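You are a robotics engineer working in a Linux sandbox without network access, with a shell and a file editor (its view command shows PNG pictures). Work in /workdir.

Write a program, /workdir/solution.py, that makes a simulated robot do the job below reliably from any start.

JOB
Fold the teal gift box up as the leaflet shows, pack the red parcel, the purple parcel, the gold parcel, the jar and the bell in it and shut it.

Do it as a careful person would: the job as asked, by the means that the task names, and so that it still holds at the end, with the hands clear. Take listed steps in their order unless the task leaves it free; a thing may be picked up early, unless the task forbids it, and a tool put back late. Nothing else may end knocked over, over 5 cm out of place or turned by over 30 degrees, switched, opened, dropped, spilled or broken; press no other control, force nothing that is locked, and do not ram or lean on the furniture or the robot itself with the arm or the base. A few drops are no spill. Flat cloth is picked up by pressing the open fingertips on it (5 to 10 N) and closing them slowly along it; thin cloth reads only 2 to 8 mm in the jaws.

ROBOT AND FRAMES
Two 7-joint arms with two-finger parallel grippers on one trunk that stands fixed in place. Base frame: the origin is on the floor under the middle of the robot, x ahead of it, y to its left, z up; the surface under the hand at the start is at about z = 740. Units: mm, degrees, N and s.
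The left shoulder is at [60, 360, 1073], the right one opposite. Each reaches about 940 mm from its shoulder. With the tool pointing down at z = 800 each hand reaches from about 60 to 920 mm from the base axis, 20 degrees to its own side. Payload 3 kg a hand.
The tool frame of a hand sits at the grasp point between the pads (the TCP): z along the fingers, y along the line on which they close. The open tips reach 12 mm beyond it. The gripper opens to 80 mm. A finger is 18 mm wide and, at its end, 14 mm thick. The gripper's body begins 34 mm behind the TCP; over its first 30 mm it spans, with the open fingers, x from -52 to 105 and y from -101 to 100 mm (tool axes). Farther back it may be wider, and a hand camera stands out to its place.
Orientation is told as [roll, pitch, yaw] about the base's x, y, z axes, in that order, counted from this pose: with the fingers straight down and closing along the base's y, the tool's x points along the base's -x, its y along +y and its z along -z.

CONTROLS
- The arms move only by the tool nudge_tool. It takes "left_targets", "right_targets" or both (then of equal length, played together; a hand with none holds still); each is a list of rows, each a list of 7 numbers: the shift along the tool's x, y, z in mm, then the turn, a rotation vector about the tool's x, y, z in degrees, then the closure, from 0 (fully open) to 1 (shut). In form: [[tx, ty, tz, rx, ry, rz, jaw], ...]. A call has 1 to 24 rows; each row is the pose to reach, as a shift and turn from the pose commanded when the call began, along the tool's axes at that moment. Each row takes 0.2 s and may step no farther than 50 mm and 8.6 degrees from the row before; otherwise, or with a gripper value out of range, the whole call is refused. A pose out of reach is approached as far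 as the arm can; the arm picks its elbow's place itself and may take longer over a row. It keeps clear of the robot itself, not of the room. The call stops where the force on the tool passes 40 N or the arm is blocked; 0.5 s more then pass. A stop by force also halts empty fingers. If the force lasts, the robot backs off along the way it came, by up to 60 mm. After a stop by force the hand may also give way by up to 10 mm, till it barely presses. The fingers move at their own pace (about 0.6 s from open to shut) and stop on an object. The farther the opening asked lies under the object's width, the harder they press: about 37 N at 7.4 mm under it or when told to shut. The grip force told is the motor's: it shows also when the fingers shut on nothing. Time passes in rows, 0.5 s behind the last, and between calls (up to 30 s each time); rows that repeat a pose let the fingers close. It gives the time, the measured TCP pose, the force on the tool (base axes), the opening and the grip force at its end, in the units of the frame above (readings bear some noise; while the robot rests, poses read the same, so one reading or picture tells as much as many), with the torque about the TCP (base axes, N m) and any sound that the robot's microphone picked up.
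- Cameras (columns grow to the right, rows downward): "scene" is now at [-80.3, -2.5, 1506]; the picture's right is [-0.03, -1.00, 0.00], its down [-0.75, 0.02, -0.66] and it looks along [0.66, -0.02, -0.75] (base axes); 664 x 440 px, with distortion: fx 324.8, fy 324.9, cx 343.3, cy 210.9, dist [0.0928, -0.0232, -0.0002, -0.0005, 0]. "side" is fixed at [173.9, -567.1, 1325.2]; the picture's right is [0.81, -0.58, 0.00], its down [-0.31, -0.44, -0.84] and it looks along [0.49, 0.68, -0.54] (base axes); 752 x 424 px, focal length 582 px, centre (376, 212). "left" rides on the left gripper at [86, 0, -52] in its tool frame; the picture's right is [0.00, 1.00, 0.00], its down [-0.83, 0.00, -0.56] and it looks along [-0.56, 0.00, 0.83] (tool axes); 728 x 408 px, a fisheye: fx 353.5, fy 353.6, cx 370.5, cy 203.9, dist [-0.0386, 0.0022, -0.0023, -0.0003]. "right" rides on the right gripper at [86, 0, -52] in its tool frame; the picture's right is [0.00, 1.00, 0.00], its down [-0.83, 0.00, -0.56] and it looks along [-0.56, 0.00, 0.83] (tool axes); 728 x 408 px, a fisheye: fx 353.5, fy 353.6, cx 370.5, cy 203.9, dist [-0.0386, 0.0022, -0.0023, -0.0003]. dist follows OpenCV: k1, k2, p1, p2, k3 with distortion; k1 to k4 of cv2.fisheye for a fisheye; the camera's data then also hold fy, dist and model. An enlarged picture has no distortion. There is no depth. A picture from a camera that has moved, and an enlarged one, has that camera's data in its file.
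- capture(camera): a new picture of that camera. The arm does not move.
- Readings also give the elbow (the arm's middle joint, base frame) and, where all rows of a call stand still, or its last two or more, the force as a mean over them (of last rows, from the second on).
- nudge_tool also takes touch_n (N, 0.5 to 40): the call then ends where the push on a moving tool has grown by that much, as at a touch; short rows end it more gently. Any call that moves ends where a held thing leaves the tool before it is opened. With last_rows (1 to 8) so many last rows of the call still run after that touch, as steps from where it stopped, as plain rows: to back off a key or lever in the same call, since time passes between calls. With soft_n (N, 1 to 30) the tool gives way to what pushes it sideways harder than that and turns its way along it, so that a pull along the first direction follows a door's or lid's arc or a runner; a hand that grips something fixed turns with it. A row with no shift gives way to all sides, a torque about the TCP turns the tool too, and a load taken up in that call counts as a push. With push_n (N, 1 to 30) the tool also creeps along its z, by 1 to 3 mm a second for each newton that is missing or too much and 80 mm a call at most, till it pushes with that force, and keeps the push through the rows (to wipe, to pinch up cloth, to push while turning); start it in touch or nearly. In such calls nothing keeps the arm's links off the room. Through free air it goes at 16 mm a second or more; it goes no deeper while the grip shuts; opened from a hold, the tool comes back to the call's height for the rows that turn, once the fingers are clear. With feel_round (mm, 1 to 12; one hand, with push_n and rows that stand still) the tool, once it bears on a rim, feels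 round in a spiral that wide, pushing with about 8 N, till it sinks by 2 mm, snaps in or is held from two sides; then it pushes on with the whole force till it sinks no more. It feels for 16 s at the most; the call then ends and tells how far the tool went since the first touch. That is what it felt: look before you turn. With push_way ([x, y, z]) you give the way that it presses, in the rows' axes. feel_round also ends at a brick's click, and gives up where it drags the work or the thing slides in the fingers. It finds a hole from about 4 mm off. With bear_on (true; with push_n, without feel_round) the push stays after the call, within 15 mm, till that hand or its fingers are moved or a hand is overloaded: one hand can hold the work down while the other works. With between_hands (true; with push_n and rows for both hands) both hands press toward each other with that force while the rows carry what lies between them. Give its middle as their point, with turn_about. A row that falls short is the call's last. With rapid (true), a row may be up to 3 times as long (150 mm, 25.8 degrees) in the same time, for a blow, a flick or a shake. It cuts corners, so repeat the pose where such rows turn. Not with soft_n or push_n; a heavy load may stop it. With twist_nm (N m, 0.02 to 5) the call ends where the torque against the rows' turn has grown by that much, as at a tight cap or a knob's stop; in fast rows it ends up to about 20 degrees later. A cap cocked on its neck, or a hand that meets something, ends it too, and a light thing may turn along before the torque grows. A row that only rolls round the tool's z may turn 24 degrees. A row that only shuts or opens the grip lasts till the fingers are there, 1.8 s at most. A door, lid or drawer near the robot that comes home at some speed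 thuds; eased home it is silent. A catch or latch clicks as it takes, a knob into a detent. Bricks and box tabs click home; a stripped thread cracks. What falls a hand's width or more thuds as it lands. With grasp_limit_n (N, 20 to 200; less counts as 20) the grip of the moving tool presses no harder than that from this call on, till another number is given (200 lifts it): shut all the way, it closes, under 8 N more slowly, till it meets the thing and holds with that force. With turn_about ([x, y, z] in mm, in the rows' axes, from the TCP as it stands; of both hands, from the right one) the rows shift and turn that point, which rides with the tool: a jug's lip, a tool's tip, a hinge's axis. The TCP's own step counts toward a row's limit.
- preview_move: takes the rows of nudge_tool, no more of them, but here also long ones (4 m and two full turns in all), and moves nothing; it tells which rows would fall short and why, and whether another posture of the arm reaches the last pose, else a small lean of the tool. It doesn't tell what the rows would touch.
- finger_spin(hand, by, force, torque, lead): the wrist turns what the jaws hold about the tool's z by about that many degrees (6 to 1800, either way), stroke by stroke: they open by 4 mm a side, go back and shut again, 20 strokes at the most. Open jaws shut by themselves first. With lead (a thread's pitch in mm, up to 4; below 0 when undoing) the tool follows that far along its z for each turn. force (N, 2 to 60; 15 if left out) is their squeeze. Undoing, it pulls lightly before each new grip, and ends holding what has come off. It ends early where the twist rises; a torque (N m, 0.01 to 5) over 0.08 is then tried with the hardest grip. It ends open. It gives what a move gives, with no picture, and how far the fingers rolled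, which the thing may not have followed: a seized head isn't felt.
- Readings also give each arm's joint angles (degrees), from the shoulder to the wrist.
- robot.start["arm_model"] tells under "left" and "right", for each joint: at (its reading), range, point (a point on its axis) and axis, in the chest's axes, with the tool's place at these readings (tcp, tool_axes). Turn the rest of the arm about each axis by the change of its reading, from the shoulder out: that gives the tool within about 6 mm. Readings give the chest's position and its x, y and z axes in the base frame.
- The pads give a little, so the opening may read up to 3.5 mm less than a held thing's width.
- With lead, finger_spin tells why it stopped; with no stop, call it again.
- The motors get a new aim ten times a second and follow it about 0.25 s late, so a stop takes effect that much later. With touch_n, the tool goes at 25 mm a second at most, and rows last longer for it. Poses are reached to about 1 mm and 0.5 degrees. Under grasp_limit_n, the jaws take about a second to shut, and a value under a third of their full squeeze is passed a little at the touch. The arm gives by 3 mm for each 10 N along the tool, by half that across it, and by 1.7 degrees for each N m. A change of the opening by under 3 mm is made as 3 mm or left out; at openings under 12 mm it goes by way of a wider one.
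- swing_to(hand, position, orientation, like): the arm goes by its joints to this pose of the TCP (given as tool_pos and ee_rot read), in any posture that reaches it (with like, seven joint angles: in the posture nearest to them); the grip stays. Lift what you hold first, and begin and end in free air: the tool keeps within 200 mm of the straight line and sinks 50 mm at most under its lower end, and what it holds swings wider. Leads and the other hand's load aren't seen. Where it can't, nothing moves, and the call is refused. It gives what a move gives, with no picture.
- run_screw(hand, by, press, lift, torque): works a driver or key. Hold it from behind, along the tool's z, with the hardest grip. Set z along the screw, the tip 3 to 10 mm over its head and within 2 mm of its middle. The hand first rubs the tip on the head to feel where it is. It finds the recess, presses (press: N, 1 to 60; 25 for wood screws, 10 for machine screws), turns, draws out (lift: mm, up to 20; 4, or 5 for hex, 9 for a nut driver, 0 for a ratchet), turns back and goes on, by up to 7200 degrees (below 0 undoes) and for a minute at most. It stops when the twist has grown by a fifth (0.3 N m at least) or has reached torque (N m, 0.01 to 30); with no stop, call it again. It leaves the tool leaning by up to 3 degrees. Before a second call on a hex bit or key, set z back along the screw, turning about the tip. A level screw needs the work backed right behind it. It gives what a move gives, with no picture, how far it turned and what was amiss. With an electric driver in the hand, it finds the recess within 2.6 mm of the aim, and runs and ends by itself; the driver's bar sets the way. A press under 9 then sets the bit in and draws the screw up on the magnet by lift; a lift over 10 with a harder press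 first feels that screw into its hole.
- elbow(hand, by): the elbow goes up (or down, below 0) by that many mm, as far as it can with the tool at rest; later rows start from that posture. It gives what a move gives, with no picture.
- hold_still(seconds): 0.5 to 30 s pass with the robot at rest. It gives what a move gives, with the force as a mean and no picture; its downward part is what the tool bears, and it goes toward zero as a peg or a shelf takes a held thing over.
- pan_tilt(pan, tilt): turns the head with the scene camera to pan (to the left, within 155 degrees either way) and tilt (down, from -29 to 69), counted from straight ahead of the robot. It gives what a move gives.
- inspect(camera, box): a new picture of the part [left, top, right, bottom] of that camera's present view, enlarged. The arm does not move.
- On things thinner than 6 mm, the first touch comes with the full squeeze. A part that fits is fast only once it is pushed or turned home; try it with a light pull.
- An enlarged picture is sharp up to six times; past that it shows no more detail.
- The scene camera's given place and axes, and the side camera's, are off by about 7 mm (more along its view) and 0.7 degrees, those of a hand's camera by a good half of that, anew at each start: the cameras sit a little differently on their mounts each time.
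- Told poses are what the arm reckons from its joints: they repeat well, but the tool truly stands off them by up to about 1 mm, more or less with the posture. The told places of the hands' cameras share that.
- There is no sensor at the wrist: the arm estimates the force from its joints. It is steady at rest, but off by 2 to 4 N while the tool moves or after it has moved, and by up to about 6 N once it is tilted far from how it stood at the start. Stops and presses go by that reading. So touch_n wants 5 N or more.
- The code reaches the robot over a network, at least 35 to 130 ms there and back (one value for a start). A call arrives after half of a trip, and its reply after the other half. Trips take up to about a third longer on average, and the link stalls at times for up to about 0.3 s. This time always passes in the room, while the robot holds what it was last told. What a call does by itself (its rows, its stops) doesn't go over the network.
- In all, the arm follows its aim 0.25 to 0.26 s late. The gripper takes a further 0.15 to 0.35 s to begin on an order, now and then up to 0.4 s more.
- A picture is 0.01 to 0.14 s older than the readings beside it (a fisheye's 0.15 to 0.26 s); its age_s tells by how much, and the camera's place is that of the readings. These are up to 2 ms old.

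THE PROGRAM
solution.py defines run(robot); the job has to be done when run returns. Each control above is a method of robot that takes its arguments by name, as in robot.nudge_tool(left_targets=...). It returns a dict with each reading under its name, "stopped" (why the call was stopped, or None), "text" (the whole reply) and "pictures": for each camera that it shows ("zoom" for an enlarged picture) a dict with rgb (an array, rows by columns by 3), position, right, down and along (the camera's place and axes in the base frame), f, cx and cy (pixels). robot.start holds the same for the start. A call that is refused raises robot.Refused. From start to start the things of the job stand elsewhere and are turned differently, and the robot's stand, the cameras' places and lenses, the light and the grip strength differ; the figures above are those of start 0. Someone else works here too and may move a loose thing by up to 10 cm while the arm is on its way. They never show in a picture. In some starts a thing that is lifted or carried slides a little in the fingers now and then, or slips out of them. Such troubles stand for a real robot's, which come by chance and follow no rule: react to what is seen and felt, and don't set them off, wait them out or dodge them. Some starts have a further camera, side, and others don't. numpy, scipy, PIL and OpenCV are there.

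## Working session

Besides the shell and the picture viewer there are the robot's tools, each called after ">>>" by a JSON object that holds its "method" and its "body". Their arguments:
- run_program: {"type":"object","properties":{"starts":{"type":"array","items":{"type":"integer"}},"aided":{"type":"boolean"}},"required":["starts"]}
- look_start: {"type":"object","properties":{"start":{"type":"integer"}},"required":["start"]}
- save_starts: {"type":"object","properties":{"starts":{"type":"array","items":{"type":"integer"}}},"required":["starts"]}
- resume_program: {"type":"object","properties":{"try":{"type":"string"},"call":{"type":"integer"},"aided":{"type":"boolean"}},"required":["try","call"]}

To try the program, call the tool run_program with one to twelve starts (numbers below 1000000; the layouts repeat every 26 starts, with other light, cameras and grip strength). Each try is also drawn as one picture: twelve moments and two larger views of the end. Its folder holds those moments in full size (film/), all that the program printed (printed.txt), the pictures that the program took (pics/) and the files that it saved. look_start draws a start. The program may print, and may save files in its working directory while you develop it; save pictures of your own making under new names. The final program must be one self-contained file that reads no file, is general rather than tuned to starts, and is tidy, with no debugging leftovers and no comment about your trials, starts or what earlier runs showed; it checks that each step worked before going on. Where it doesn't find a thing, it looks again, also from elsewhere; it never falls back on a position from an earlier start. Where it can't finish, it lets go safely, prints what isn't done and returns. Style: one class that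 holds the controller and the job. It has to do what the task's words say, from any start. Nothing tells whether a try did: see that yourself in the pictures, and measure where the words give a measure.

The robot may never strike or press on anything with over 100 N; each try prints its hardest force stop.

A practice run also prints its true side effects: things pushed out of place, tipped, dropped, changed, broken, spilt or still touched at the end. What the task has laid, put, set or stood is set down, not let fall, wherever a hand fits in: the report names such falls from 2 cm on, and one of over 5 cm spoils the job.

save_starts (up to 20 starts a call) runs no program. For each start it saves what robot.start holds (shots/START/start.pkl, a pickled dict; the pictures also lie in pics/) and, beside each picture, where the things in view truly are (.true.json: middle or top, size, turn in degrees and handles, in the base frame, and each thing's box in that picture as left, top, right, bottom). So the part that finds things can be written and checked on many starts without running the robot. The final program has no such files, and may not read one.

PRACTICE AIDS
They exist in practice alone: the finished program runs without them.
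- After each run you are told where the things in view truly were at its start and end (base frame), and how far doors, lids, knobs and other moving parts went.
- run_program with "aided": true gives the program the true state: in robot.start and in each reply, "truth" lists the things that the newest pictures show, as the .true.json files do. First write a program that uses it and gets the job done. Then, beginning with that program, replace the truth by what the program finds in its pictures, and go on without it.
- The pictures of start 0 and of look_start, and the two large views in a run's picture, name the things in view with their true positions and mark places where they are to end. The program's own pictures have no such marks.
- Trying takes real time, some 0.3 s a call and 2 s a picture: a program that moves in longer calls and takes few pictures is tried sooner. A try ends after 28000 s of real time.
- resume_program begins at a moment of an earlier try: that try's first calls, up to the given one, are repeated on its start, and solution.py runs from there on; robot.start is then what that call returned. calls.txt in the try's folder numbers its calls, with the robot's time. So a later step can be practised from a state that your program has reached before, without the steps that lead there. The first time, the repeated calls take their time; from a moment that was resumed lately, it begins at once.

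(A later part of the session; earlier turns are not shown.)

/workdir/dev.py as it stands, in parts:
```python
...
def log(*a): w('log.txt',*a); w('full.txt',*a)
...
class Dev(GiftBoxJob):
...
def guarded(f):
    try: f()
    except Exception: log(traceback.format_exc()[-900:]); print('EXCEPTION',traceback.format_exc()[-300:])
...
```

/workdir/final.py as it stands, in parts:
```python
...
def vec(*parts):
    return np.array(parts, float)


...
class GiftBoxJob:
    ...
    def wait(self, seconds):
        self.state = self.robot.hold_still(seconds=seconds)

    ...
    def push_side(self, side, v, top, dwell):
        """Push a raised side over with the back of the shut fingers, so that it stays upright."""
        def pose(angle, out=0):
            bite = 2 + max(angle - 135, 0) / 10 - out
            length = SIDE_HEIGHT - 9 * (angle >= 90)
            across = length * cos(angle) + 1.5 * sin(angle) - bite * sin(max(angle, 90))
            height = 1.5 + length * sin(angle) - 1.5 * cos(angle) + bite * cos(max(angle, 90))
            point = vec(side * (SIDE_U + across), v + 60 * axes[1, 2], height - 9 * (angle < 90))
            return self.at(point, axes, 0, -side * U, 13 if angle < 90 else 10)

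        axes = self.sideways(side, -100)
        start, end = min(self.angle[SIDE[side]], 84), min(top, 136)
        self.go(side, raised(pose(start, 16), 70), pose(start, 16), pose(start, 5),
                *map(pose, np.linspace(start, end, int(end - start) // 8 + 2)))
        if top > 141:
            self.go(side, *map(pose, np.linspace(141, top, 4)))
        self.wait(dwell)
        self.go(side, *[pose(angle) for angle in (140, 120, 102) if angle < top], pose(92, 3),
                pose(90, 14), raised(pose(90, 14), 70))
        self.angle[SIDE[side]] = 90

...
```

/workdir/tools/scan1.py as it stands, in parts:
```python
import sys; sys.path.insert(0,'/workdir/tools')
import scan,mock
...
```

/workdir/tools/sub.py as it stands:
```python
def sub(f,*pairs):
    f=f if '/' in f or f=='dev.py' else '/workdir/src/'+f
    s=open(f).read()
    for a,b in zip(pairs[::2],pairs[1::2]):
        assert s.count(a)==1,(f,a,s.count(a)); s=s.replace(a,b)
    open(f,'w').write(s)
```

```bash
cd /workdir; cat > solution.py <<'E'
import sys; sys.path.insert(0,'/workdir')
from dev import *
def run(robot):
    s=Dev(robot,132); s.robot.capture(camera='scene'); s.robot.capture(camera='right'); T=s.robot.truth; b=T['teal gift box']; s.place=vec(*b['centre'][:2],b['yaw']); s.angle['right side']=T['right side']['now']
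    s.aim[1]=(*s.aim[1][:2],0); log(s.place,s.angle['right side']); s.wait(0.5)
    go=Dev.go
    def slow(s,hand,*w,**k):
        if len(w)==4 and s.robot.n<145:
            for m in w: go(s,hand,m); s.wait(0.5)
            s.robot.capture(camera='scene')
        else: go(s,hand,*w,**k); s.wait(0.5)
    Dev.go=slow
    guarded(lambda:s.push_side(1,-20,158,1))
E
```

```text
(no output)
```

>>> {"method": "resume_program", "body": {"try": "115_start3011", "call": 132, "aided": true}}

```text
start 3011: the program ran to its end; ended at 207 s after 17 calls; force stops 0; side effects: wish box is still touched; picture: runs/119_start3011/film.png
truly, at the start (base frame, mm): teal gift box middle [656.0, 169.0, 741.0], turned -29.0 degrees; red parcel middle [548.0, -86.0, 757.0], turned 163.0 degrees; teal gift box inside top [657.0, 171.0, 743.0], turned -29.0 degrees; purple parcel middle [646.0, -215.0, 757.0], turned -10.0 degrees; gold parcel middle [792.0, -71.0, 757.0], turned -147.0 degrees; jar middle [526.0, -219.0, 756.0], turned -113.0 degrees; bell middle [685.0, -89.0, 757.0], turned 24.0 degrees; yellow seat middle [553.0, -345.0, 751.0], turned 3.0 degrees; red saddle middle [648.0, -345.0, 760.0], turned -5.0 degrees; teal gift box left side middle [530.0, 238.0, 741.0], turned to 0.0 degrees (shut 90.0, open 0.0); teal gift box left back ear middle [576.0, 323.0, 741.0], turned to 0.0 degrees (shut 90.0, open 0.0); red wheel with axle middle [568.0, -470.0, 768.0], turned -69.0 degrees; red wheel with axle middle [648.0, -470.0, 768.0], turned -69.0 degrees; teal gift box left front ear middle [482.0, 151.0, 741.0], turned to -0.0 degrees (shut 90.0, open 0.0); teal gift box back wall middle [703.0, 254.0, 741.0], turned to -0.0 degrees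 (shut 90.0, open 0.0); teal gift box left lid wing middle [630.0, 401.0, 741.0], turned to 0.0 degrees (shut 90.0, open 0.0)
truly, at the end (base frame, mm): teal gift box middle [531.0, 210.0, 741.0], turned -91.0 degrees; red parcel middle [548.0, -86.0, 757.0], turned 163.0 degrees; teal gift box inside top [532.0, 210.0, 743.0], turned -91.0 degrees; purple parcel middle [646.0, -215.0, 757.0], turned -10.0 degrees; gold parcel middle [792.0, -71.0, 757.0], turned -147.0 degrees; jar middle [526.0, -219.0, 756.0], turned -113.0 degrees; bell middle [685.0, -89.0, 757.0], turned 24.0 degrees; teal gift box left side middle [533.0, 343.0, 761.0], turned to 59.8 degrees (shut 90.0, open 0.0); teal gift box back wall middle [627.0, 208.0, 741.0], turned to 0.1 degrees (shut 90.0, open 0.0); teal gift box right side middle [528.0, 89.0, 764.0], turned to 92.1 degrees (shut 90.0, open 0.0); teal gift box left back ear middle [629.0, 341.0, 761.0], turned to 0.0 degrees (shut 90.0, open 0.0); teal gift box right front ear middle [434.0, 74.0, 765.0], turned to -36.4 degrees (shut 90.0, open 0.0); teal gift box front wall middle [434.0, 212.0, 742.0], turned to 0.1 degrees (shut 90.0, open 0.0); teal gift box left front ear middle [434.0, 345.0, 761.0], turned to -0.0 degrees (shut 90.0, open 0.0); teal gift box right back ear middle [619.0, 72.0, 764.0], turned to -36.4 degrees (shut 90.0, open 0.0); teal gift box wall top middle [408.0, 212.0, 742.0], turned to -0.0 degrees (shut 90.0, open 0.0)
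truly, parts that move: teal gift box left side turns from 90 (shut) to 0 (open) degrees: 0 at the start, 0 to 114.1 on the way, 59.8 at the end; teal gift box left back ear turns from 90 (shut) to 0 (open) degrees: 0 at the start, 0 to 0.1 on the way, 0 at the end; teal gift box left front ear turns from 90 (shut) to 0 (open) degrees: -0 at the start, -0 to -0 on the way, -0 at the end; teal gift box back wall turns from 90 (shut) to 0 (open) degrees: -0 at the start, -0.8 to 0.1 on the way, 0.1 at the end; teal gift box left lid wing turns from 90 (shut) to 0 (open) degrees: 0 at the start, 0 to 0.2 on the way, 0.2 at the end; teal gift box lid turns from 90 (shut) to 0 (open) degrees: 0 at the start, -0.1 to 0.2 on the way, 0 at the end; teal gift box front wall turns from 90 (shut) to 0 (open) degrees: -0 at the start, -0 to 0.3 on the way, 0.1 at the end; teal gift box right back ear turns from 90 (shut) to 0 (open) degrees: 0 at the start, -71 to 0.3 on the way, -36.4 at the end
```

```bash
cd /workdir; sed -E 's/q\([^)]*\)//g' runs/119_start3011/full.txt | cut -c1-170
```

```text
[530. 209. -91.] 60.1
#135 t190 - L(-59 17 16) F(1 -6 20) w50.0 g1  R(172 9 132) F(-1 0 1) w0.0 g26  LS60 BW0 LB0 RS60 FW0 LF-0 RB0 WT-0 RF0
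#136 t194 push_side:1030 R(107 -19 39) F(9 -2 4) w0.0 g26  RS138 LS60 RF-5 BW0 LB0 RB-5 FW0 LF-0 WT-0
#137 t195 push_side:1030 L(-59 17 16) F(-0 -5 19) w50.0 g1  R(107 -19 39) F(8 -2 3) w0.0 g26  RS139 LS60 RF-9 BW0 LB0 RB-9 FW0 LF-0 WT-0
#138 t196 push_side:1033 R(106 -19 37) F(9 -1 5) w0.0 g25  RS141 LS60 RF-13 BW0 LB0 RB-13 FW0 LF-0 WT-0
#139 t197 push_side:1033 L(-60 17 16) F(-1 -5 19) w50.0 g1  R(105 -19 37) F(8 -1 5) w0.0 g26  RS142 LS60 RF-16 BW0 LB0 RB-16 FW0 LF-0 WT-0
#140 t198 push_side:1033 R(104 -19 35) F(12 -3 8) w0.0 g26  RS145 LS60 RF-21 BW0 LB0 RB-21 FW0 LF-0 WT-0
#141 t199 push_side:1033 L(-60 17 16) F(-1 -4 19) w50.0 g1  R(103 -19 35) F(10 -2 6) w0.0 g26  RS146 LS60 RF-27 BW0 LB0 RB-27 FW0 LF-0 WT-0
#142 t199 push_side:1033 R(102 -19 33) F(13 -3 11) w0.0 g25  RS149 LS60 RF-33 BW0 LB0 RB-33 FW0 LF-0 WT-0
#143 t200 push_side:1033 L(-60 17 16) F(-1 -4 19) w50.0 g1  R(101 -19 31) F(10 -1 7) w0.0 g26  RS152 RF-48 LS60 BW0 RB-48 LB0 FW0 LF-0 WT-0
#144 t201 push_side:1033 R(100 -19 28) F(9 -1 7) w0.0 g26  RS158 RF-66 LS60 BW0 RB-66 LB0 FW0 LF-0 WT-0
#145 t202 push_side:1033 L(-60 17 16) F(-1 -4 19) w50.0 g1  R(99 -19 28) F(9 -1 7) w0.0 g25  RS158 RF-70 LS60 RB-70 BW0 LB0 FW0 LF-0 WT-0
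#147 t204 push_side:1034 L(-60 17 16) F(-2 -4 19) w50.0 g1  R(99 -19 28) F(8 -1 7) w0.0 g26  RS158 RF-71 LS60 RB-71 BW0 LB0 FW0 LF-0 WT-0
#148 t206 push_side:1035 R(145 -20 120) F(-1 0 -0) w0.0 g25  LS60 BW0 RS92 LB0 RF-36 FW0 LF-0 RB-36 WT-0
#149 t207 push_side:1035 L(-60 17 16) F(-1 -4 19) w50.0 g1  R(145 -20 120) F(-1 1 -0) w0.0 g25  LS60 BW0 RS92 LB0 RF-36 FW0 LF-0 RB-36 WT-0
```

```bash
cd /workdir; python - <<'E'
import sys; sys.path.insert(0,'/workdir/tools')
from sub import sub
sub('g_sides.py','np.linspace(141, top, 4)','np.linspace(139, top, 10)')
E
python tools/build.py; awk 'length>100' final.py | wc -l; export OMP_NUM_THREADS=1 OPENBLAS_NUM_THREADS=1; timeout 200 python tools/dry.py 7 11 2>&1 | tail -12 | cut -c1-220; cp final.py solution.py; cp final.py /tmp/final_120.py; rm -rf /tmp/src_120; cp -r src /tmp/src_120
```

```text
0
7 t668 sw39 edge 517 R[577 200]m16 path m26 R[577 200]m16 P[597 152]m39 r>gold[ 772 -144] prise[jar5] push_side[gap8]
11 t660 sw35 edge 463 R[523 232]m14 path m25 R[523 232]m14 P[543 200]m18 r>gold[ 784 -192] push_side[gap8] pick[jar3]
```

>>> {"method": "run_program", "body": {"starts": [3121,3124,3126,3127,3131,3132,3133,3139,3140,3142,3143,3144]}}

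```text
start 3121: the program ran to its end; ended at 1001 s after 680 calls; force stops 0; side effects: none; picture: runs/120_start3121/film.png
truly, at the start (base frame, mm): teal gift box middle [667.0, 306.0, 741.0], turned 4.0 degrees; red parcel middle [556.0, 25.0, 757.0], turned 176.0 degrees; teal gift box inside top [666.0, 308.0, 743.0], turned 4.0 degrees; purple parcel middle [682.0, 33.0, 757.0], turned -87.0 degrees; gold parcel middle [867.0, -4.0, 757.0], turned 28.0 degrees; jar middle [763.0, -117.0, 756.0], turned 19.0 degrees; bell middle [545.0, -74.0, 757.0], turned -55.0 degrees; teal gift box left back ear middle [516.0, 392.0, 741.0], turned to 0.0 degrees (shut 90.0, open 0.0); teal gift box back wall middle [660.0, 403.0, 741.0], turned to -0.0 degrees (shut 90.0, open 0.0); teal gift box left lid wing middle [520.0, 488.0, 741.0], turned to 0.0 degrees (shut 90.0, open 0.0); teal gift box left side middle [523.0, 296.0, 741.0], turned to 0.0 degrees (shut 90.0, open 0.0); teal gift box lid middle [654.0, 494.0, 741.0], turned to 0.0 degrees (shut 90.0, open 0.0); red saddle middle [648.0, -245.0, 760.0], turned -5.0 degrees; teal gift box lid flap middle [648.0, 581.0, 741.0], turned to 0.0 degrees (shut 90.0, open 0.0); yellow seat middle [553.0, -245.0, 751.0], turned 3.0 degrees; teal gift box left front ear middle [530.0, 197.0, 741.0], turned to -0.0 degrees (shut 90.0, open 0.0)
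truly, at the end (base frame, mm): teal gift box middle [541.0, 195.0, 741.0], turned -90.0 degrees; red parcel middle [548.0, 275.0, 760.0], turned 179.0 degrees; teal gift box inside top [543.0, 195.0, 743.0], turned -90.0 degrees; purple parcel middle [545.0, 225.0, 760.0], turned 179.0 degrees; gold parcel middle [547.0, 125.0, 760.0], turned 0.0 degrees; jar middle [521.0, 173.0, 759.0], turned 48.0 degrees; bell middle [573.0, 174.0, 760.0], turned -65.0 degrees; rattle middle [523.0, 765.0, 780.0], turned -90.0 degrees; red wheel with axle middle [568.0, -370.0, 768.0], turned -69.0 degrees; teal gift box left lid wing middle [547.0, 313.0, 768.0], turned to 87.8 degrees (shut 90.0, open 0.0); teal gift box left side middle [542.0, 316.0, 764.0], turned to 90.8 degrees (shut 90.0, open 0.0); teal gift box left front ear middle [471.0, 288.0, 764.0], turned to 89.6 degrees (shut 90.0, open 0.0); red wheel with axle middle [648.0, -370.0, 768.0], turned -69.0 degrees; teal gift box left back ear middle [613.0, 290.0, 764.0], turned to 89.4 degrees (shut 90.0, open 0.0); green guard middle [623.0, -802.0, 762.0], turned -90.0 degrees; yellow seat middle [553.0, -245.0, 751.0], turned 3.0 degrees
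truly, parts that move: teal gift box left back ear turns from 90 (shut) to 0 (open) degrees: 0 at the start, -73.9 to 160.1 on the way, 89.4 at the end; teal gift box back wall turns from 90 (shut) to 0 (open) degrees: -0 at the start, -6.9 to 90.5 on the way, 87.2 at the end; teal gift box left lid wing turns from 90 (shut) to 0 (open) degrees: 0 at the start, 0 to 94.2 on the way, 87.8 at the end; teal gift box left side turns from 90 (shut) to 0 (open) degrees: 0 at the start, 0 to 159.3 on the way, 90.8 at the end; teal gift box lid turns from 90 (shut) to 0 (open) degrees: 0 at the start, -0.2 to 93.7 on the way, 93.7 at the end; teal gift box lid flap turns from 90 (shut) to 0 (open) degrees: 0 at the start, -2.5 to 116.5 on the way, 85.9 at the end; teal gift box left front ear turns from 90 (shut) to 0 (open) degrees: -0 at the start, -73.9 to 157.5 on the way, 89.6 at the end; teal gift box right back ear turns from 90 (shut) to 0 (open) degrees: 0 at the start, -73.8 to 159.6 on the way, 89.4 at the end
fold_lid: the flap is not in the grip
pack_presents: stopped in row 10 (right hand): the held thing left the tool; the commanded pose is now the measured one
pack_presents: stopped in row 3 (right hand): the held thing left the tool; the commanded pose is now the measured one
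pack_presents: stopped in row 3 (right hand): the held thing left the tool; the commanded pose is now the measured one
Done.

start 3124: the program ran to its end; ended at 1014 s after 670 calls; force stops 0; side effects: bell was let fall 4 cm into its place; picture: runs/120_start3124/film.png
truly, at the start (base frame, mm): teal gift box middle [588.0, 320.0, 741.0], turned -1.0 degrees; red parcel middle [481.0, -34.0, 757.0], turned -64.0 degrees; teal gift box inside top [588.0, 321.0, 743.0], turned -1.0 degrees; purple parcel middle [633.0, -62.0, 757.0], turned -171.0 degrees; gold parcel middle [603.0, 37.0, 757.0], turned -161.0 degrees; jar middle [593.0, -154.0, 756.0], turned 86.0 degrees; bell middle [761.0, -71.0, 757.0], turned 112.0 degrees; red saddle middle [598.0, -245.0, 760.0], turned -5.0 degrees; yellow seat middle [503.0, -245.0, 751.0], turned 3.0 degrees; red wheel with axle middle [598.0, -370.0, 768.0], turned -69.0 degrees; red wheel with axle middle [518.0, -370.0, 768.0], turned -69.0 degrees; wooden elephant middle [714.0, -352.0, 791.0], turned -86.0 degrees; teal gift box left side middle [444.0, 322.0, 741.0], turned to 0.0 degrees (shut 90.0, open 0.0); teal gift box left front ear middle [442.0, 223.0, 741.0], turned to -0.0 degrees (shut 90.0, open 0.0); teal gift box left back ear middle [446.0, 419.0, 741.0], turned to 0.0 degrees (shut 90.0, open 0.0); teal gift box front wall middle [586.0, 223.0, 741.0], turned to -0.0 degrees (shut 90.0, open 0.0)
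truly, at the end (base frame, mm): teal gift box middle [494.0, 182.0, 741.0], turned -90.0 degrees; red parcel middle [499.0, 260.0, 760.0], turned 180.0 degrees; teal gift box inside top [495.0, 182.0, 743.0], turned -90.0 degrees; purple parcel middle [496.0, 210.0, 760.0], turned 180.0 degrees; gold parcel middle [499.0, 110.0, 760.0], turned 180.0 degrees; jar middle [476.0, 160.0, 759.0], turned 115.0 degrees; bell middle [519.0, 159.0, 760.0], turned 132.0 degrees; red wheel with axle middle [518.0, -370.0, 768.0], turned -69.0 degrees; rattle middle [473.0, 765.0, 780.0], turned -90.0 degrees; teal gift box left lid wing middle [651.0, 309.0, 825.0], turned to 51.4 degrees (shut 90.0, open 0.0); red wheel with axle middle [598.0, -370.0, 768.0], turned -69.0 degrees; teal gift box left side middle [494.0, 303.0, 764.0], turned to 91.5 degrees (shut 90.0, open 0.0); teal gift box left front ear middle [423.0, 275.0, 763.0], turned to 89.6 degrees (shut 90.0, open 0.0); wooden elephant middle [714.0, -352.0, 791.0], turned -86.0 degrees; teal gift box left back ear middle [565.0, 277.0, 763.0], turned to 88.8 degrees (shut 90.0, open 0.0); green guard middle [573.0, -802.0, 762.0], turned -90.0 degrees
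truly, parts that move: teal gift box left side turns from 90 (shut) to 0 (open) degrees: 0 at the start, 0 to 159.2 on the way, 91.5 at the end; teal gift box left front ear turns from 90 (shut) to 0 (open) degrees: -0 at the start, -73.9 to 162.2 on the way, 89.6 at the end; teal gift box left back ear turns from 90 (shut) to 0 (open) degrees: 0 at the start, -73.8 to 159.7 on the way, 88.8 at the end; teal gift box front wall turns from 90 (shut) to 0 (open) degrees: -0 at the start, -0.5 to 91.1 on the way, 89.4 at the end; teal gift box left lid wing turns from 90 (shut) to 0 (open) degrees: 0 at the start, -0.2 to 93.2 on the way, 51.4 at the end; teal gift box lid turns from 90 (shut) to 0 (open) degrees: 0 at the start, -0.1 to 12.5 on the way, 0.1 at the end; teal gift box lid flap turns from 90 (shut) to 0 (open) degrees: 0 at the start, -2.4 to 106 on the way, 59.3 at the end; teal gift box back wall turns from 90 (shut) to 0 (open) degrees: -0 at the start, -1.3 to 47.7 on the way, 38.7 at the end
prise: the side has slipped out
rock: the side's edge has slipped off the finger
prise: the side has slipped out
pack_presents: stopped in row 3 (right hand): the held thing left the tool; the commanded pose is now the measured one
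pack_presents: the bell is not where it was seen
pack_presents: the bell has been moved
pack_presents: the bell has been moved
pack_presents: the bell has been moved
pack_presents: a finger has met something beside the bell
pack_presents: the bell has been moved
pack_presents: a finger has met something beside the bell
pack_presents: the bell has been moved
pack_presents: a finger has met something beside the bell
pack_presents: a finger has met something beside the bell
pack_presents: the bell has been moved
Not done: pack the presents; shut the box

start 3126: the program ran to its end; ended at 1068 s after 714 calls; force stops 2, the hardest at 40 N; side effects: none; picture: runs/120_start3126/film.png
truly, at the start (base frame, mm): teal gift box middle [618.0, 169.0, 741.0], turned 3.0 degrees; red parcel middle [604.0, -206.0, 757.0], turned 92.0 degrees; teal gift box inside top [618.0, 170.0, 743.0], turned 3.0 degrees; purple parcel middle [589.0, -71.0, 757.0], turned -81.0 degrees; gold parcel middle [847.0, -56.0, 757.0], turned 58.0 degrees; jar middle [496.0, -165.0, 756.0], turned 104.0 degrees; bell middle [738.0, -137.0, 757.0], turned -148.0 degrees; yellow seat middle [503.0, -345.0, 751.0], turned 3.0 degrees; red saddle middle [598.0, -345.0, 760.0], turned -5.0 degrees; teal gift box left side middle [474.0, 162.0, 741.0], turned to 0.0 degrees (shut 90.0, open 0.0); teal gift box left back ear middle [470.0, 258.0, 741.0], turned to 0.0 degrees (shut 90.0, open 0.0); red wheel with axle middle [518.0, -470.0, 768.0], turned -69.0 degrees; teal gift box left front ear middle [479.0, 63.0, 741.0], turned to -0.0 degrees (shut 90.0, open 0.0); teal gift box left lid wing middle [475.0, 353.0, 741.0], turned to 0.0 degrees (shut 90.0, open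 0.0); teal gift box back wall middle [614.0, 265.0, 741.0], turned to -0.0 degrees (shut 90.0, open 0.0); red wheel with axle middle [598.0, -470.0, 768.0], turned -69.0 degrees
truly, at the end (base frame, mm): teal gift box middle [515.0, 177.0, 741.0], turned -92.0 degrees; red parcel middle [524.0, 254.0, 760.0], turned -2.0 degrees; teal gift box inside top [517.0, 177.0, 743.0], turned -92.0 degrees; purple parcel middle [523.0, 204.0, 760.0], turned 178.0 degrees; gold parcel middle [521.0, 103.0, 760.0], turned -2.0 degrees; jar middle [493.0, 154.0, 759.0], turned 129.0 degrees; bell middle [546.0, 154.0, 760.0], turned -77.0 degrees; rattle middle [473.0, 665.0, 780.0], turned -90.0 degrees; red wheel with axle middle [518.0, -470.0, 768.0], turned -69.0 degrees; red wheel with axle middle [598.0, -470.0, 768.0], turned -69.0 degrees; yellow seat middle [503.0, -345.0, 751.0], turned 3.0 degrees; wooden elephant middle [714.0, -452.0, 791.0], turned -86.0 degrees; red saddle middle [598.0, -345.0, 760.0], turned -5.0 degrees; teal gift box left side middle [519.0, 298.0, 764.0], turned to 90.9 degrees (shut 90.0, open 0.0); teal gift box left lid wing middle [524.0, 294.0, 766.0], turned to 87.7 degrees (shut 90.0, open 0.0); silver parcel middle [473.0, 780.0, 757.0], turned -88.0 degrees
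truly, parts that move: teal gift box left side turns from 90 (shut) to 0 (open) degrees: 0 at the start, 0 to 159.7 on the way, 90.9 at the end; teal gift box left back ear turns from 90 (shut) to 0 (open) degrees: 0 at the start, -75.3 to 160.9 on the way, 89.4 at the end; teal gift box left front ear turns from 90 (shut) to 0 (open) degrees: -0 at the start, -75.4 to 158.1 on the way, 89.6 at the end; teal gift box left lid wing turns from 90 (shut) to 0 (open) degrees: 0 at the start, -0.2 to 92.7 on the way, 87.7 at the end; teal gift box back wall turns from 90 (shut) to 0 (open) degrees: -0 at the start, -1.4 to 90.5 on the way, 87.3 at the end; teal gift box lid flap turns from 90 (shut) to 0 (open) degrees: 0 at the start, -2.4 to 117.3 on the way, 84.2 at the end; teal gift box right back ear turns from 90 (shut) to 0 (open) degrees: 0 at the start, -73.4 to 160.8 on the way, 89.4 at the end; teal gift box right side turns from 90 (shut) to 0 (open) degrees: 0 at the start, 0 to 159.1 on the way, 91.1 at the end
rock: stopped in row 7 (right hand): the force on the tool passed its limit at 40 N (the readings are from after the stop); the commanded pose is now the measured one
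rock: the side's edge has slipped off the finger
rock: the side's edge has slipped off the finger
rock: the side's edge has slipped off the finger
rock: the side's edge has slipped off the finger
rock: the side's edge has slipped off the finger
lift_side: the right side does not come up
prise: stopped in row 3 (right hand): the force on the tool passed its limit at 40 N (the readings are from after the stop); the commanded pose is now the measured one
pack_presents: stopped in row 9 (right hand): the held thing left the tool; the commanded pose is now the measured one
Done.

start 3127: the program ran to its end; ended at 813 s after 526 calls; force stops 1, the hardest at 40 N; side effects: none; picture: runs/120_start3127/film.png
truly, at the start (base frame, mm): teal gift box middle [666.0, 207.0, 741.0], turned -28.0 degrees; red parcel middle [825.0, -292.0, 757.0], turned -111.0 degrees; teal gift box inside top [667.0, 208.0, 743.0], turned -28.0 degrees; purple parcel middle [653.0, -138.0, 757.0], turned -75.0 degrees; gold parcel middle [894.0, -152.0, 757.0], turned -103.0 degrees; jar middle [559.0, -95.0, 756.0], turned 145.0 degrees; bell middle [614.0, -244.0, 757.0], turned -4.0 degrees; yellow seat middle [603.0, -395.0, 751.0], turned 3.0 degrees; teal gift box front wall middle [621.0, 121.0, 741.0], turned to -0.0 degrees (shut 90.0, open 0.0); teal gift box wall top middle [608.0, 98.0, 741.0], turned to -0.0 degrees (shut 90.0, open 0.0); teal gift box back wall middle [712.0, 292.0, 741.0], turned to -0.0 degrees (shut 90.0, open 0.0); teal gift box inner wall middle [596.0, 76.0, 741.0], turned to 0.0 degrees (shut 90.0, open 0.0); red saddle middle [698.0, -395.0, 760.0], turned -5.0 degrees; teal gift box right side middle [793.0, 139.0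, 741.0], turned to 0.0 degrees (shut 90.0, open 0.0); teal gift box left side middle [539.0, 274.0, 741.0], turned to 0.0 degrees (shut 90.0, open 0.0); teal gift box right front ear middle [746.0, 51.0, 741.0], turned to -0.0 degrees (shut 90.0, open 0.0)
truly, at the end (base frame, mm): teal gift box middle [592.0, 147.0, 741.0], turned -91.0 degrees; red parcel middle [598.0, 226.0, 760.0], turned 179.0 degrees; teal gift box inside top [594.0, 147.0, 743.0], turned -91.0 degrees; purple parcel middle [597.0, 176.0, 760.0], turned 179.0 degrees; gold parcel middle [596.0, 75.0, 760.0], turned 179.0 degrees; jar middle [571.0, 124.0, 759.0], turned 166.0 degrees; bell middle [623.0, 125.0, 760.0], turned 33.0 degrees; rattle middle [573.0, 615.0, 780.0], turned -90.0 degrees; red wheel with axle middle [618.0, -520.0, 768.0], turned -69.0 degrees; yellow seat middle [603.0, -395.0, 751.0], turned 3.0 degrees; red wheel with axle middle [698.0, -520.0, 768.0], turned -69.0 degrees; silver parcel middle [573.0, 730.0, 757.0], turned -88.0 degrees; red saddle middle [698.0, -395.0, 760.0], turned -5.0 degrees; teal gift box left side middle [594.0, 268.0, 764.0], turned to 90.5 degrees (shut 90.0, open 0.0); teal gift box left lid wing middle [598.0, 265.0, 767.0], turned to 87.7 degrees (shut 90.0, open 0.0); teal gift box left front ear middle [522.0, 240.0, 764.0], turned to 89.6 degrees (shut 90.0, open 0.0)
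truly, parts that move: teal gift box front wall turns from 90 (shut) to 0 (open) degrees: -0 at the start, -0.2 to 91.2 on the way, 89.4 at the end; teal gift box wall top turns from 90 (shut) to 0 (open) degrees: -0 at the start, -0 to 99.3 on the way, 83.5 at the end; teal gift box back wall turns from 90 (shut) to 0 (open) degrees: -0 at the start, -1.5 to 90.5 on the way, 87.3 at the end; teal gift box inner wall turns from 90 (shut) to 0 (open) degrees: 0 at the start, 0 to 103.2 on the way, 95.6 at the end; teal gift box right side turns from 90 (shut) to 0 (open) degrees: 0 at the start, 0 to 158.5 on the way, 91.1 at the end; teal gift box left side turns from 90 (shut) to 0 (open) degrees: 0 at the start, 0 to 158.1 on the way, 90.5 at the end; teal gift box right front ear turns from 90 (shut) to 0 (open) degrees: -0 at the start, -71.6 to 159 on the way, 89.6 at the end; teal gift box left lid wing turns from 90 (shut) to 0 (open) degrees: 0 at the start, -0.1 to 93.8 on the way, 87.7 at the end
rock: stopped in row 6 (right hand): the force on the tool passed its limit at 40 N (the readings are from after the stop); the commanded pose is now the measured one
Done.

start 3131: the program ran to its end; ended at 847 s after 557 calls; force stops 2, the hardest at 51 N; side effects: none; picture: runs/120_start3131/film.png
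truly, at the start (base frame, mm): teal gift box middle [643.0, 151.0, 741.0], turned 8.0 degrees; red parcel middle [519.0, -153.0, 757.0], turned 127.0 degrees; teal gift box inside top [643.0, 153.0, 743.0], turned 8.0 degrees; purple parcel middle [649.0, -58.0, 757.0], turned -178.0 degrees; gold parcel middle [903.0, -130.0, 757.0], turned 158.0 degrees; jar middle [765.0, -83.0, 756.0], turned -78.0 degrees; bell middle [681.0, -208.0, 757.0], turned 112.0 degrees; yellow seat middle [553.0, -345.0, 751.0], turned 3.0 degrees; red saddle middle [648.0, -345.0, 760.0], turned -5.0 degrees; red wheel with axle middle [568.0, -470.0, 768.0], turned -69.0 degrees; teal gift box back wall middle [630.0, 247.0, 741.0], turned to -0.0 degrees (shut 90.0, open 0.0); teal gift box left side middle [500.0, 131.0, 741.0], turned to 0.0 degrees (shut 90.0, open 0.0); red wheel with axle middle [648.0, -470.0, 768.0], turned -69.0 degrees; teal gift box left back ear middle [487.0, 227.0, 741.0], turned to 0.0 degrees (shut 90.0, open 0.0); teal gift box front wall middle [657.0, 56.0, 741.0], turned to -0.0 degrees (shut 90.0, open 0.0); teal gift box left front ear middle [514.0, 33.0, 741.0], turned to -0.0 degrees (shut 90.0, open 0.0)
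truly, at the end (base frame, mm): teal gift box middle [541.0, 197.0, 741.0], turned -91.0 degrees; red parcel middle [549.0, 275.0, 760.0], turned 179.0 degrees; teal gift box inside top [543.0, 197.0, 743.0], turned -91.0 degrees; purple parcel middle [545.0, 225.0, 760.0], turned 179.0 degrees; gold parcel middle [545.0, 125.0, 760.0], turned 179.0 degrees; jar middle [520.0, 173.0, 759.0], turned -50.0 degrees; bell middle [573.0, 174.0, 760.0], turned 148.0 degrees; rattle middle [523.0, 665.0, 780.0], turned -90.0 degrees; red wheel with axle middle [568.0, -470.0, 768.0], turned -69.0 degrees; red wheel with axle middle [648.0, -470.0, 768.0], turned -69.0 degrees; yellow seat middle [553.0, -345.0, 751.0], turned 3.0 degrees; teal gift box left side middle [544.0, 318.0, 764.0], turned to 90.7 degrees (shut 90.0, open 0.0); teal gift box left lid wing middle [548.0, 315.0, 767.0], turned to 87.7 degrees (shut 90.0, open 0.0); teal gift box left front ear middle [472.0, 291.0, 764.0], turned to 89.6 degrees (shut 90.0, open 0.0); silver parcel middle [523.0, 780.0, 757.0], turned -88.0 degrees; red saddle middle [648.0, -345.0, 760.0], turned -5.0 degrees
truly, parts that move: teal gift box back wall turns from 90 (shut) to 0 (open) degrees: -0 at the start, -1.4 to 90.5 on the way, 87.3 at the end; teal gift box left side turns from 90 (shut) to 0 (open) degrees: 0 at the start, 0 to 159.3 on the way, 90.7 at the end; teal gift box left back ear turns from 90 (shut) to 0 (open) degrees: 0 at the start, -74.1 to 160.1 on the way, 89.4 at the end; teal gift box front wall turns from 90 (shut) to 0 (open) degrees: -0 at the start, -0.2 to 91.3 on the way, 89.4 at the end; teal gift box left front ear turns from 90 (shut) to 0 (open) degrees: -0 at the start, -74.1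 to 158 on the way, 89.6 at the end; teal gift box lid flap turns from 90 (shut) to 0 (open) degrees: 0 at the start, -2.4 to 116.3 on the way, 84.8 at the end; teal gift box left lid wing turns from 90 (shut) to 0 (open) degrees: 0 at the start, 0 to 93.9 on the way, 87.7 at the end; teal gift box lid turns from 90 (shut) to 0 (open) degrees: 0 at the start, -0.3 to 94.8 on the way, 94.8 at the end
rock: stopped in row 14 (left hand): the force on the tool passed its limit at 51 N (the readings are from after the stop); the commanded pose is now the measured one
prise: stopped in row 3 (right hand): the force on the tool passed its limit at 40 N (the readings are from after the stop); the commanded pose is now the measured one
rock: the side's edge has slipped off the finger
Done.

start 3132: the program ran to its end; ended at 1089 s after 718 calls; force stops 1, the hardest at 40 N; side effects: none; picture: runs/120_start3132/film.png
truly, at the start (base frame, mm): teal gift box middle [601.0, 323.0, 741.0], turned 14.0 degrees; red parcel middle [496.0, 24.0, 757.0], turned -20.0 degrees; teal gift box inside top [601.0, 324.0, 743.0], turned 14.0 degrees; purple parcel middle [595.0, -87.0, 757.0], turned -45.0 degrees; gold parcel middle [774.0, 47.0, 757.0], turned -115.0 degrees; jar middle [817.0, -78.0, 756.0], turned 142.0 degrees; bell middle [698.0, -48.0, 757.0], turned -92.0 degrees; red saddle middle [598.0, -245.0, 760.0], turned -5.0 degrees; teal gift box left back ear middle [439.0, 381.0, 741.0], turned to 0.0 degrees (shut 90.0, open 0.0); teal gift box back wall middle [578.0, 417.0, 741.0], turned to -0.0 degrees (shut 90.0, open 0.0); teal gift box left side middle [462.0, 288.0, 741.0], turned to 0.0 degrees (shut 90.0, open 0.0);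 yellow seat middle [503.0, -245.0, 751.0], turned 3.0 degrees; teal gift box left lid wing middle [425.0, 476.0, 741.0], turned to 0.0 degrees (shut 90.0, open 0.0); teal gift box lid middle [556.0, 505.0, 741.0], turned to 0.0 degrees (shut 90.0, open 0.0); red wheel with axle middle [598.0, -370.0, 768.0], turned -69.0 degrees; wooden elephant middle [714.0, -351.0, 791.0], turned -86.0 degrees
truly, at the end (base frame, mm): teal gift box middle [501.0, 269.0, 741.0], turned -91.0 degrees; red parcel middle [518.0, 349.0, 760.0], turned -9.0 degrees; teal gift box inside top [503.0, 269.0, 743.0], turned -91.0 degrees; purple parcel middle [510.0, 300.0, 760.0], turned -9.0 degrees; gold parcel middle [507.0, 198.0, 760.0], turned 179.0 degrees; jar middle [479.0, 248.0, 759.0], turned 167.0 degrees; bell middle [532.0, 249.0, 760.0], turned -86.0 degrees; teal gift box left side middle [503.0, 390.0, 764.0], turned to 91.2 degrees (shut 90.0, open 0.0); teal gift box left lid wing middle [508.0, 387.0, 766.0], turned to 87.8 degrees (shut 90.0, open 0.0); teal gift box left front ear middle [432.0, 363.0, 763.0], turned to 89.6 degrees (shut 90.0, open 0.0); red wheel with axle middle [518.0, -370.0, 768.0], turned -69.0 degrees; teal gift box left back ear middle [573.0, 364.0, 763.0], turned to 89.4 degrees (shut 90.0, open 0.0); rattle middle [473.0, 765.0, 780.0], turned -90.0 degrees; red wheel with axle middle [598.0, -370.0, 768.0], turned -69.0 degrees; teal gift box wall top middle [430.0, 271.0, 787.0], turned to 83.3 degrees (shut 90.0, open 0.0); teal gift box lid middle [508.0, 269.0, 783.0], turned to 95.4 degrees (shut 90.0, open 0.0)
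truly, parts that move: teal gift box left back ear turns from 90 (shut) to 0 (open) degrees: 0 at the start, -74.7 to 160.5 on the way, 89.4 at the end; teal gift box back wall turns from 90 (shut) to 0 (open) degrees: -0 at the start, -1.4 to 90.5 on the way, 87.3 at the end; teal gift box left side turns from 90 (shut) to 0 (open) degrees: 0 at the start, 0 to 159.5 on the way, 91.2 at the end; teal gift box left lid wing turns from 90 (shut) to 0 (open) degrees: 0 at the start, 0 to 96.5 on the way, 87.8 at the end; teal gift box lid turns from 90 (shut) to 0 (open) degrees: 0 at the start, -0.2 to 95.4 on the way, 95.4 at the end; teal gift box lid flap turns from 90 (shut) to 0 (open) degrees: 0 at the start, -2.5 to 115.6 on the way, 84.2 at the end; teal gift box right lid wing turns from 90 (shut) to 0 (open) degrees: 0 at the start, 0 to 93.6 on the way, 87.7 at the end; teal gift box front wall turns from 90 (shut) to 0 (open) degrees: -0 at the start, -0.2 to 91.1 on the way, 89.4 at the end
rock: stopped in row 1 (right hand): the force on the tool passed its limit at 40 N (the readings are from after the stop); the commanded pose is now the measured one
pack_presents: the red parcel has been moved
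pack_presents: stopped in row 3 (right hand): the held thing left the tool; the commanded pose is now the measured one
pack_presents: stopped in row 8 (right hand): the held thing left the tool; the commanded pose is now the measured one
Done.

start 3133: the program ran to its end; ended at 997 s after 626 calls; force stops 0; side effects: none; picture: runs/120_start3133/film.png
truly, at the start (base frame, mm): teal gift box middle [402.0, 179.0, 741.0], turned 19.0 degrees; red parcel middle [299.0, -54.0, 757.0], turned -152.0 degrees; teal gift box inside top [401.0, 180.0, 743.0], turned 19.0 degrees; purple parcel middle [625.0, -159.0, 757.0], turned -20.0 degrees; gold parcel middle [253.0, -198.0, 757.0], turned 94.0 degrees; jar middle [460.0, -80.0, 756.0], turned -15.0 degrees; bell middle [456.0, -173.0, 757.0], turned 2.0 degrees; wish box leaflet middle [716.0, 140.0, 873.0], turned -91.0 degrees; teal gift box right side middle [538.0, 226.0, 741.0], turned to 0.0 degrees (shut 90.0, open 0.0); teal gift box right front ear middle [570.0, 132.0, 741.0], turned to -0.0 degrees (shut 90.0, open 0.0); teal gift box right back ear middle [506.0, 317.0, 741.0], turned to 0.0 degrees (shut 90.0, open 0.0); wooden elephant middle [514.0, -452.0, 791.0], turned -86.0 degrees; red saddle middle [398.0, -345.0, 760.0], turned -5.0 degrees; red wheel with axle middle [398.0, -470.0, 768.0], turned -69.0 degrees; teal gift box right lid wing middle [466.0, 403.0, 741.0], turned to 0.0 degrees (shut 90.0, open 0.0); yellow seat middle [303.0, -345.0, 751.0], turned 3.0 degrees
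truly, at the end (base frame, mm): teal gift box middle [363.0, 110.0, 741.0], turned -90.0 degrees; red parcel middle [372.0, 189.0, 760.0], turned 180.0 degrees; teal gift box inside top [365.0, 110.0, 743.0], turned -90.0 degrees; purple parcel middle [370.0, 139.0, 760.0], turned 0.0 degrees; gold parcel middle [371.0, 39.0, 760.0], turned 0.0 degrees; jar middle [344.0, 87.0, 759.0], turned 0.0 degrees; bell middle [396.0, 88.0, 760.0], turned 26.0 degrees; wooden elephant middle [514.0, -452.0, 791.0], turned -86.0 degrees; red wheel with axle middle [398.0, -470.0, 768.0], turned -69.0 degrees; red wheel with axle middle [318.0, -470.0, 768.0], turned -69.0 degrees; red saddle middle [398.0, -345.0, 760.0], turned -5.0 degrees; toy elephant cart leaflet middle [737.0, -670.0, 873.0], turned -90.0 degrees; rattle middle [273.0, 665.0, 780.0], turned -90.0 degrees; hamper tray middle [453.0, 740.0, 755.0], turned -90.0 degrees; folded teal t-shirt middle [451.0, 785.0, 754.0], turned -90.0 degrees; yellow seat middle [303.0, -345.0, 751.0], turned 3.0 degrees
truly, parts that move: teal gift box right side turns from 90 (shut) to 0 (open) degrees: 0 at the start, 0 to 160 on the way, 90.6 at the end; teal gift box right front ear turns from 90 (shut) to 0 (open) degrees: -0 at the start, -76.2 to 163.8 on the way, 89.6 at the end; teal gift box right back ear turns from 90 (shut) to 0 (open) degrees: 0 at the start, -76.2 to 158.9 on the way, 89.4 at the end; teal gift box right lid wing turns from 90 (shut) to 0 (open) degrees: 0 at the start, 0 to 95.4 on the way, 87.7 at the end; teal gift box lid flap turns from 90 (shut) to 0 (open) degrees: 0 at the start, -2.4 to 116.7 on the way, 84.2 at the end; teal gift box back wall turns from 90 (shut) to 0 (open) degrees: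 -0 at the start, -1.3 to 90.5 on the way, 87.3 at the end; teal gift box lid turns from 90 (shut) to 0 (open) degrees: 0 at the start, -0.1 to 95.4 on the way, 95.4 at the end; teal gift box front wall turns from 90 (shut) to 0 (open) degrees: -0 at the start, -0.3 to 91.3 on the way, 89.4 at the end
pack_presents: the purple parcel has been moved
Done.

start 3139: the program ran to its end; ended at 904 s after 591 calls; force stops 0; side effects: none; picture: runs/120_start3139/film.png
truly, at the start (base frame, mm): teal gift box middle [709.0, 256.0, 741.0], turned 23.0 degrees; red parcel middle [593.0, -125.0, 757.0], turned 109.0 degrees; teal gift box inside top [708.0, 258.0, 743.0], turned 23.0 degrees; purple parcel middle [686.0, -49.0, 757.0], turned -86.0 degrees; gold parcel middle [787.0, -178.0, 757.0], turned -170.0 degrees; jar middle [781.0, -77.0, 756.0], turned -134.0 degrees; bell middle [578.0, 6.0, 757.0], turned -14.0 degrees; teal gift box left back ear middle [539.0, 290.0, 741.0], turned to 0.0 degrees (shut 90.0, open 0.0); red saddle middle [698.0, -345.0, 760.0], turned -5.0 degrees; teal gift box left lid wing middle [511.0, 381.0, 741.0], turned to 0.0 degrees (shut 90.0, open 0.0); teal gift box back wall middle [671.0, 346.0, 741.0], turned to -0.0 degrees (shut 90.0, open 0.0); yellow seat middle [603.0, -345.0, 751.0], turned 3.0 degrees; teal gift box left side middle [576.0, 201.0, 741.0], turned to 0.0 degrees (shut 90.0, open 0.0); teal gift box lid middle [636.0, 430.0, 741.0], turned to 0.0 degrees (shut 90.0, open 0.0); teal gift box lid flap middle [603.0, 510.0, 741.0], turned to 0.0 degrees (shut 90.0, open 0.0); red wheel with axle middle [618.0, -470.0, 768.0], turned -69.0 degrees
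truly, at the end (base frame, mm): teal gift box middle [596.0, 170.0, 741.0], turned -90.0 degrees; red parcel middle [604.0, 248.0, 760.0], turned -1.0 degrees; teal gift box inside top [598.0, 170.0, 743.0], turned -90.0 degrees; purple parcel middle [602.0, 198.0, 760.0], turned 179.0 degrees; gold parcel middle [603.0, 98.0, 760.0], turned 180.0 degrees; jar middle [576.0, 150.0, 759.0], turned -106.0 degrees; bell middle [629.0, 149.0, 760.0], turned 25.0 degrees; rattle middle [573.0, 665.0, 780.0], turned -90.0 degrees; red wheel with axle middle [618.0, -470.0, 768.0], turned -69.0 degrees; red wheel with axle middle [698.0, -470.0, 768.0], turned -69.0 degrees; yellow seat middle [603.0, -345.0, 751.0], turned 3.0 degrees; silver parcel middle [573.0, 780.0, 757.0], turned -88.0 degrees; teal gift box left side middle [597.0, 292.0, 764.0], turned to 90.9 degrees (shut 90.0, open 0.0); teal gift box left lid wing middle [602.0, 288.0, 767.0], turned to 87.8 degrees (shut 90.0, open 0.0); teal gift box left front ear middle [526.0, 264.0, 764.0], turned to 89.6 degrees (shut 90.0, open 0.0); red saddle middle [698.0, -345.0, 760.0], turned -5.0 degrees
truly, parts that move: teal gift box left back ear turns from 90 (shut) to 0 (open) degrees: 0 at the start, -71.9 to 160.2 on the way, 89.4 at the end; teal gift box left lid wing turns from 90 (shut) to 0 (open) degrees: 0 at the start, -0.2 to 93.7 on the way, 87.8 at the end; teal gift box back wall turns from 90 (shut) to 0 (open) degrees: -0 at the start, -1.5 to 90.5 on the way, 87.3 at the end; teal gift box left side turns from 90 (shut) to 0 (open) degrees: 0 at the start, 0 to 158.6 on the way, 90.9 at the end; teal gift box lid turns from 90 (shut) to 0 (open) degrees: 0 at the start, -0.1 to 94.8 on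 the way, 94.8 at the end; teal gift box lid flap turns from 90 (shut) to 0 (open) degrees: 0 at the start, -2.4 to 116.2 on the way, 84.9 at the end; teal gift box front wall turns from 90 (shut) to 0 (open) degrees: -0 at the start, -0.3 to 91.3 on the way, 89.4 at the end; teal gift box right side turns from 90 (shut) to 0 (open) degrees: 0 at the start, 0 to 158.7 on the way, 91.2 at the end
prise: the side has slipped out
rock: the side's edge has slipped off the finger
lift_side: the bell has been moved
pack_presents: stopped in row 7 (right hand): the held thing left the tool; the commanded pose is now the measured one
Done.

start 3140: the program ran to its end; ended at 924 s after 581 calls; force stops 0; side effects: none; picture: runs/120_start3140/film.png
truly, at the start (base frame, mm): teal gift box middle [716.0, 222.0, 741.0], turned -1.0 degrees; red parcel middle [679.0, -84.0, 757.0], turned -72.0 degrees; teal gift box inside top [716.0, 223.0, 743.0], turned -1.0 degrees; purple parcel middle [697.0, -227.0, 757.0], turned -68.0 degrees; gold parcel middle [885.0, -185.0, 757.0], turned 151.0 degrees; jar middle [613.0, -191.0, 756.0], turned 149.0 degrees; bell middle [778.0, -214.0, 757.0], turned -80.0 degrees; teal gift box left back ear middle [574.0, 321.0, 741.0], turned to 0.0 degrees (shut 90.0, open 0.0); teal gift box left side middle [572.0, 224.0, 741.0], turned to 0.0 degrees (shut 90.0, open 0.0); teal gift box back wall middle [718.0, 319.0, 741.0], turned to -0.0 degrees (shut 90.0, open 0.0); teal gift box left lid wing middle [585.0, 415.0, 741.0], turned to 0.0 degrees (shut 90.0, open 0.0); teal gift box lid middle [719.0, 410.0, 741.0], turned to 0.0 degrees (shut 90.0, open 0.0); teal gift box left front ear middle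 [570.0, 125.0, 741.0], turned to -0.0 degrees (shut 90.0, open 0.0); teal gift box front wall middle [714.0, 125.0, 741.0], turned to -0.0 degrees (shut 90.0, open 0.0); teal gift box wall top middle [713.0, 99.0, 741.0], turned to -0.0 degrees (shut 90.0, open 0.0); teal gift box inner wall middle [713.0, 74.0, 741.0], turned to 0.0 degrees (shut 90.0, open 0.0)
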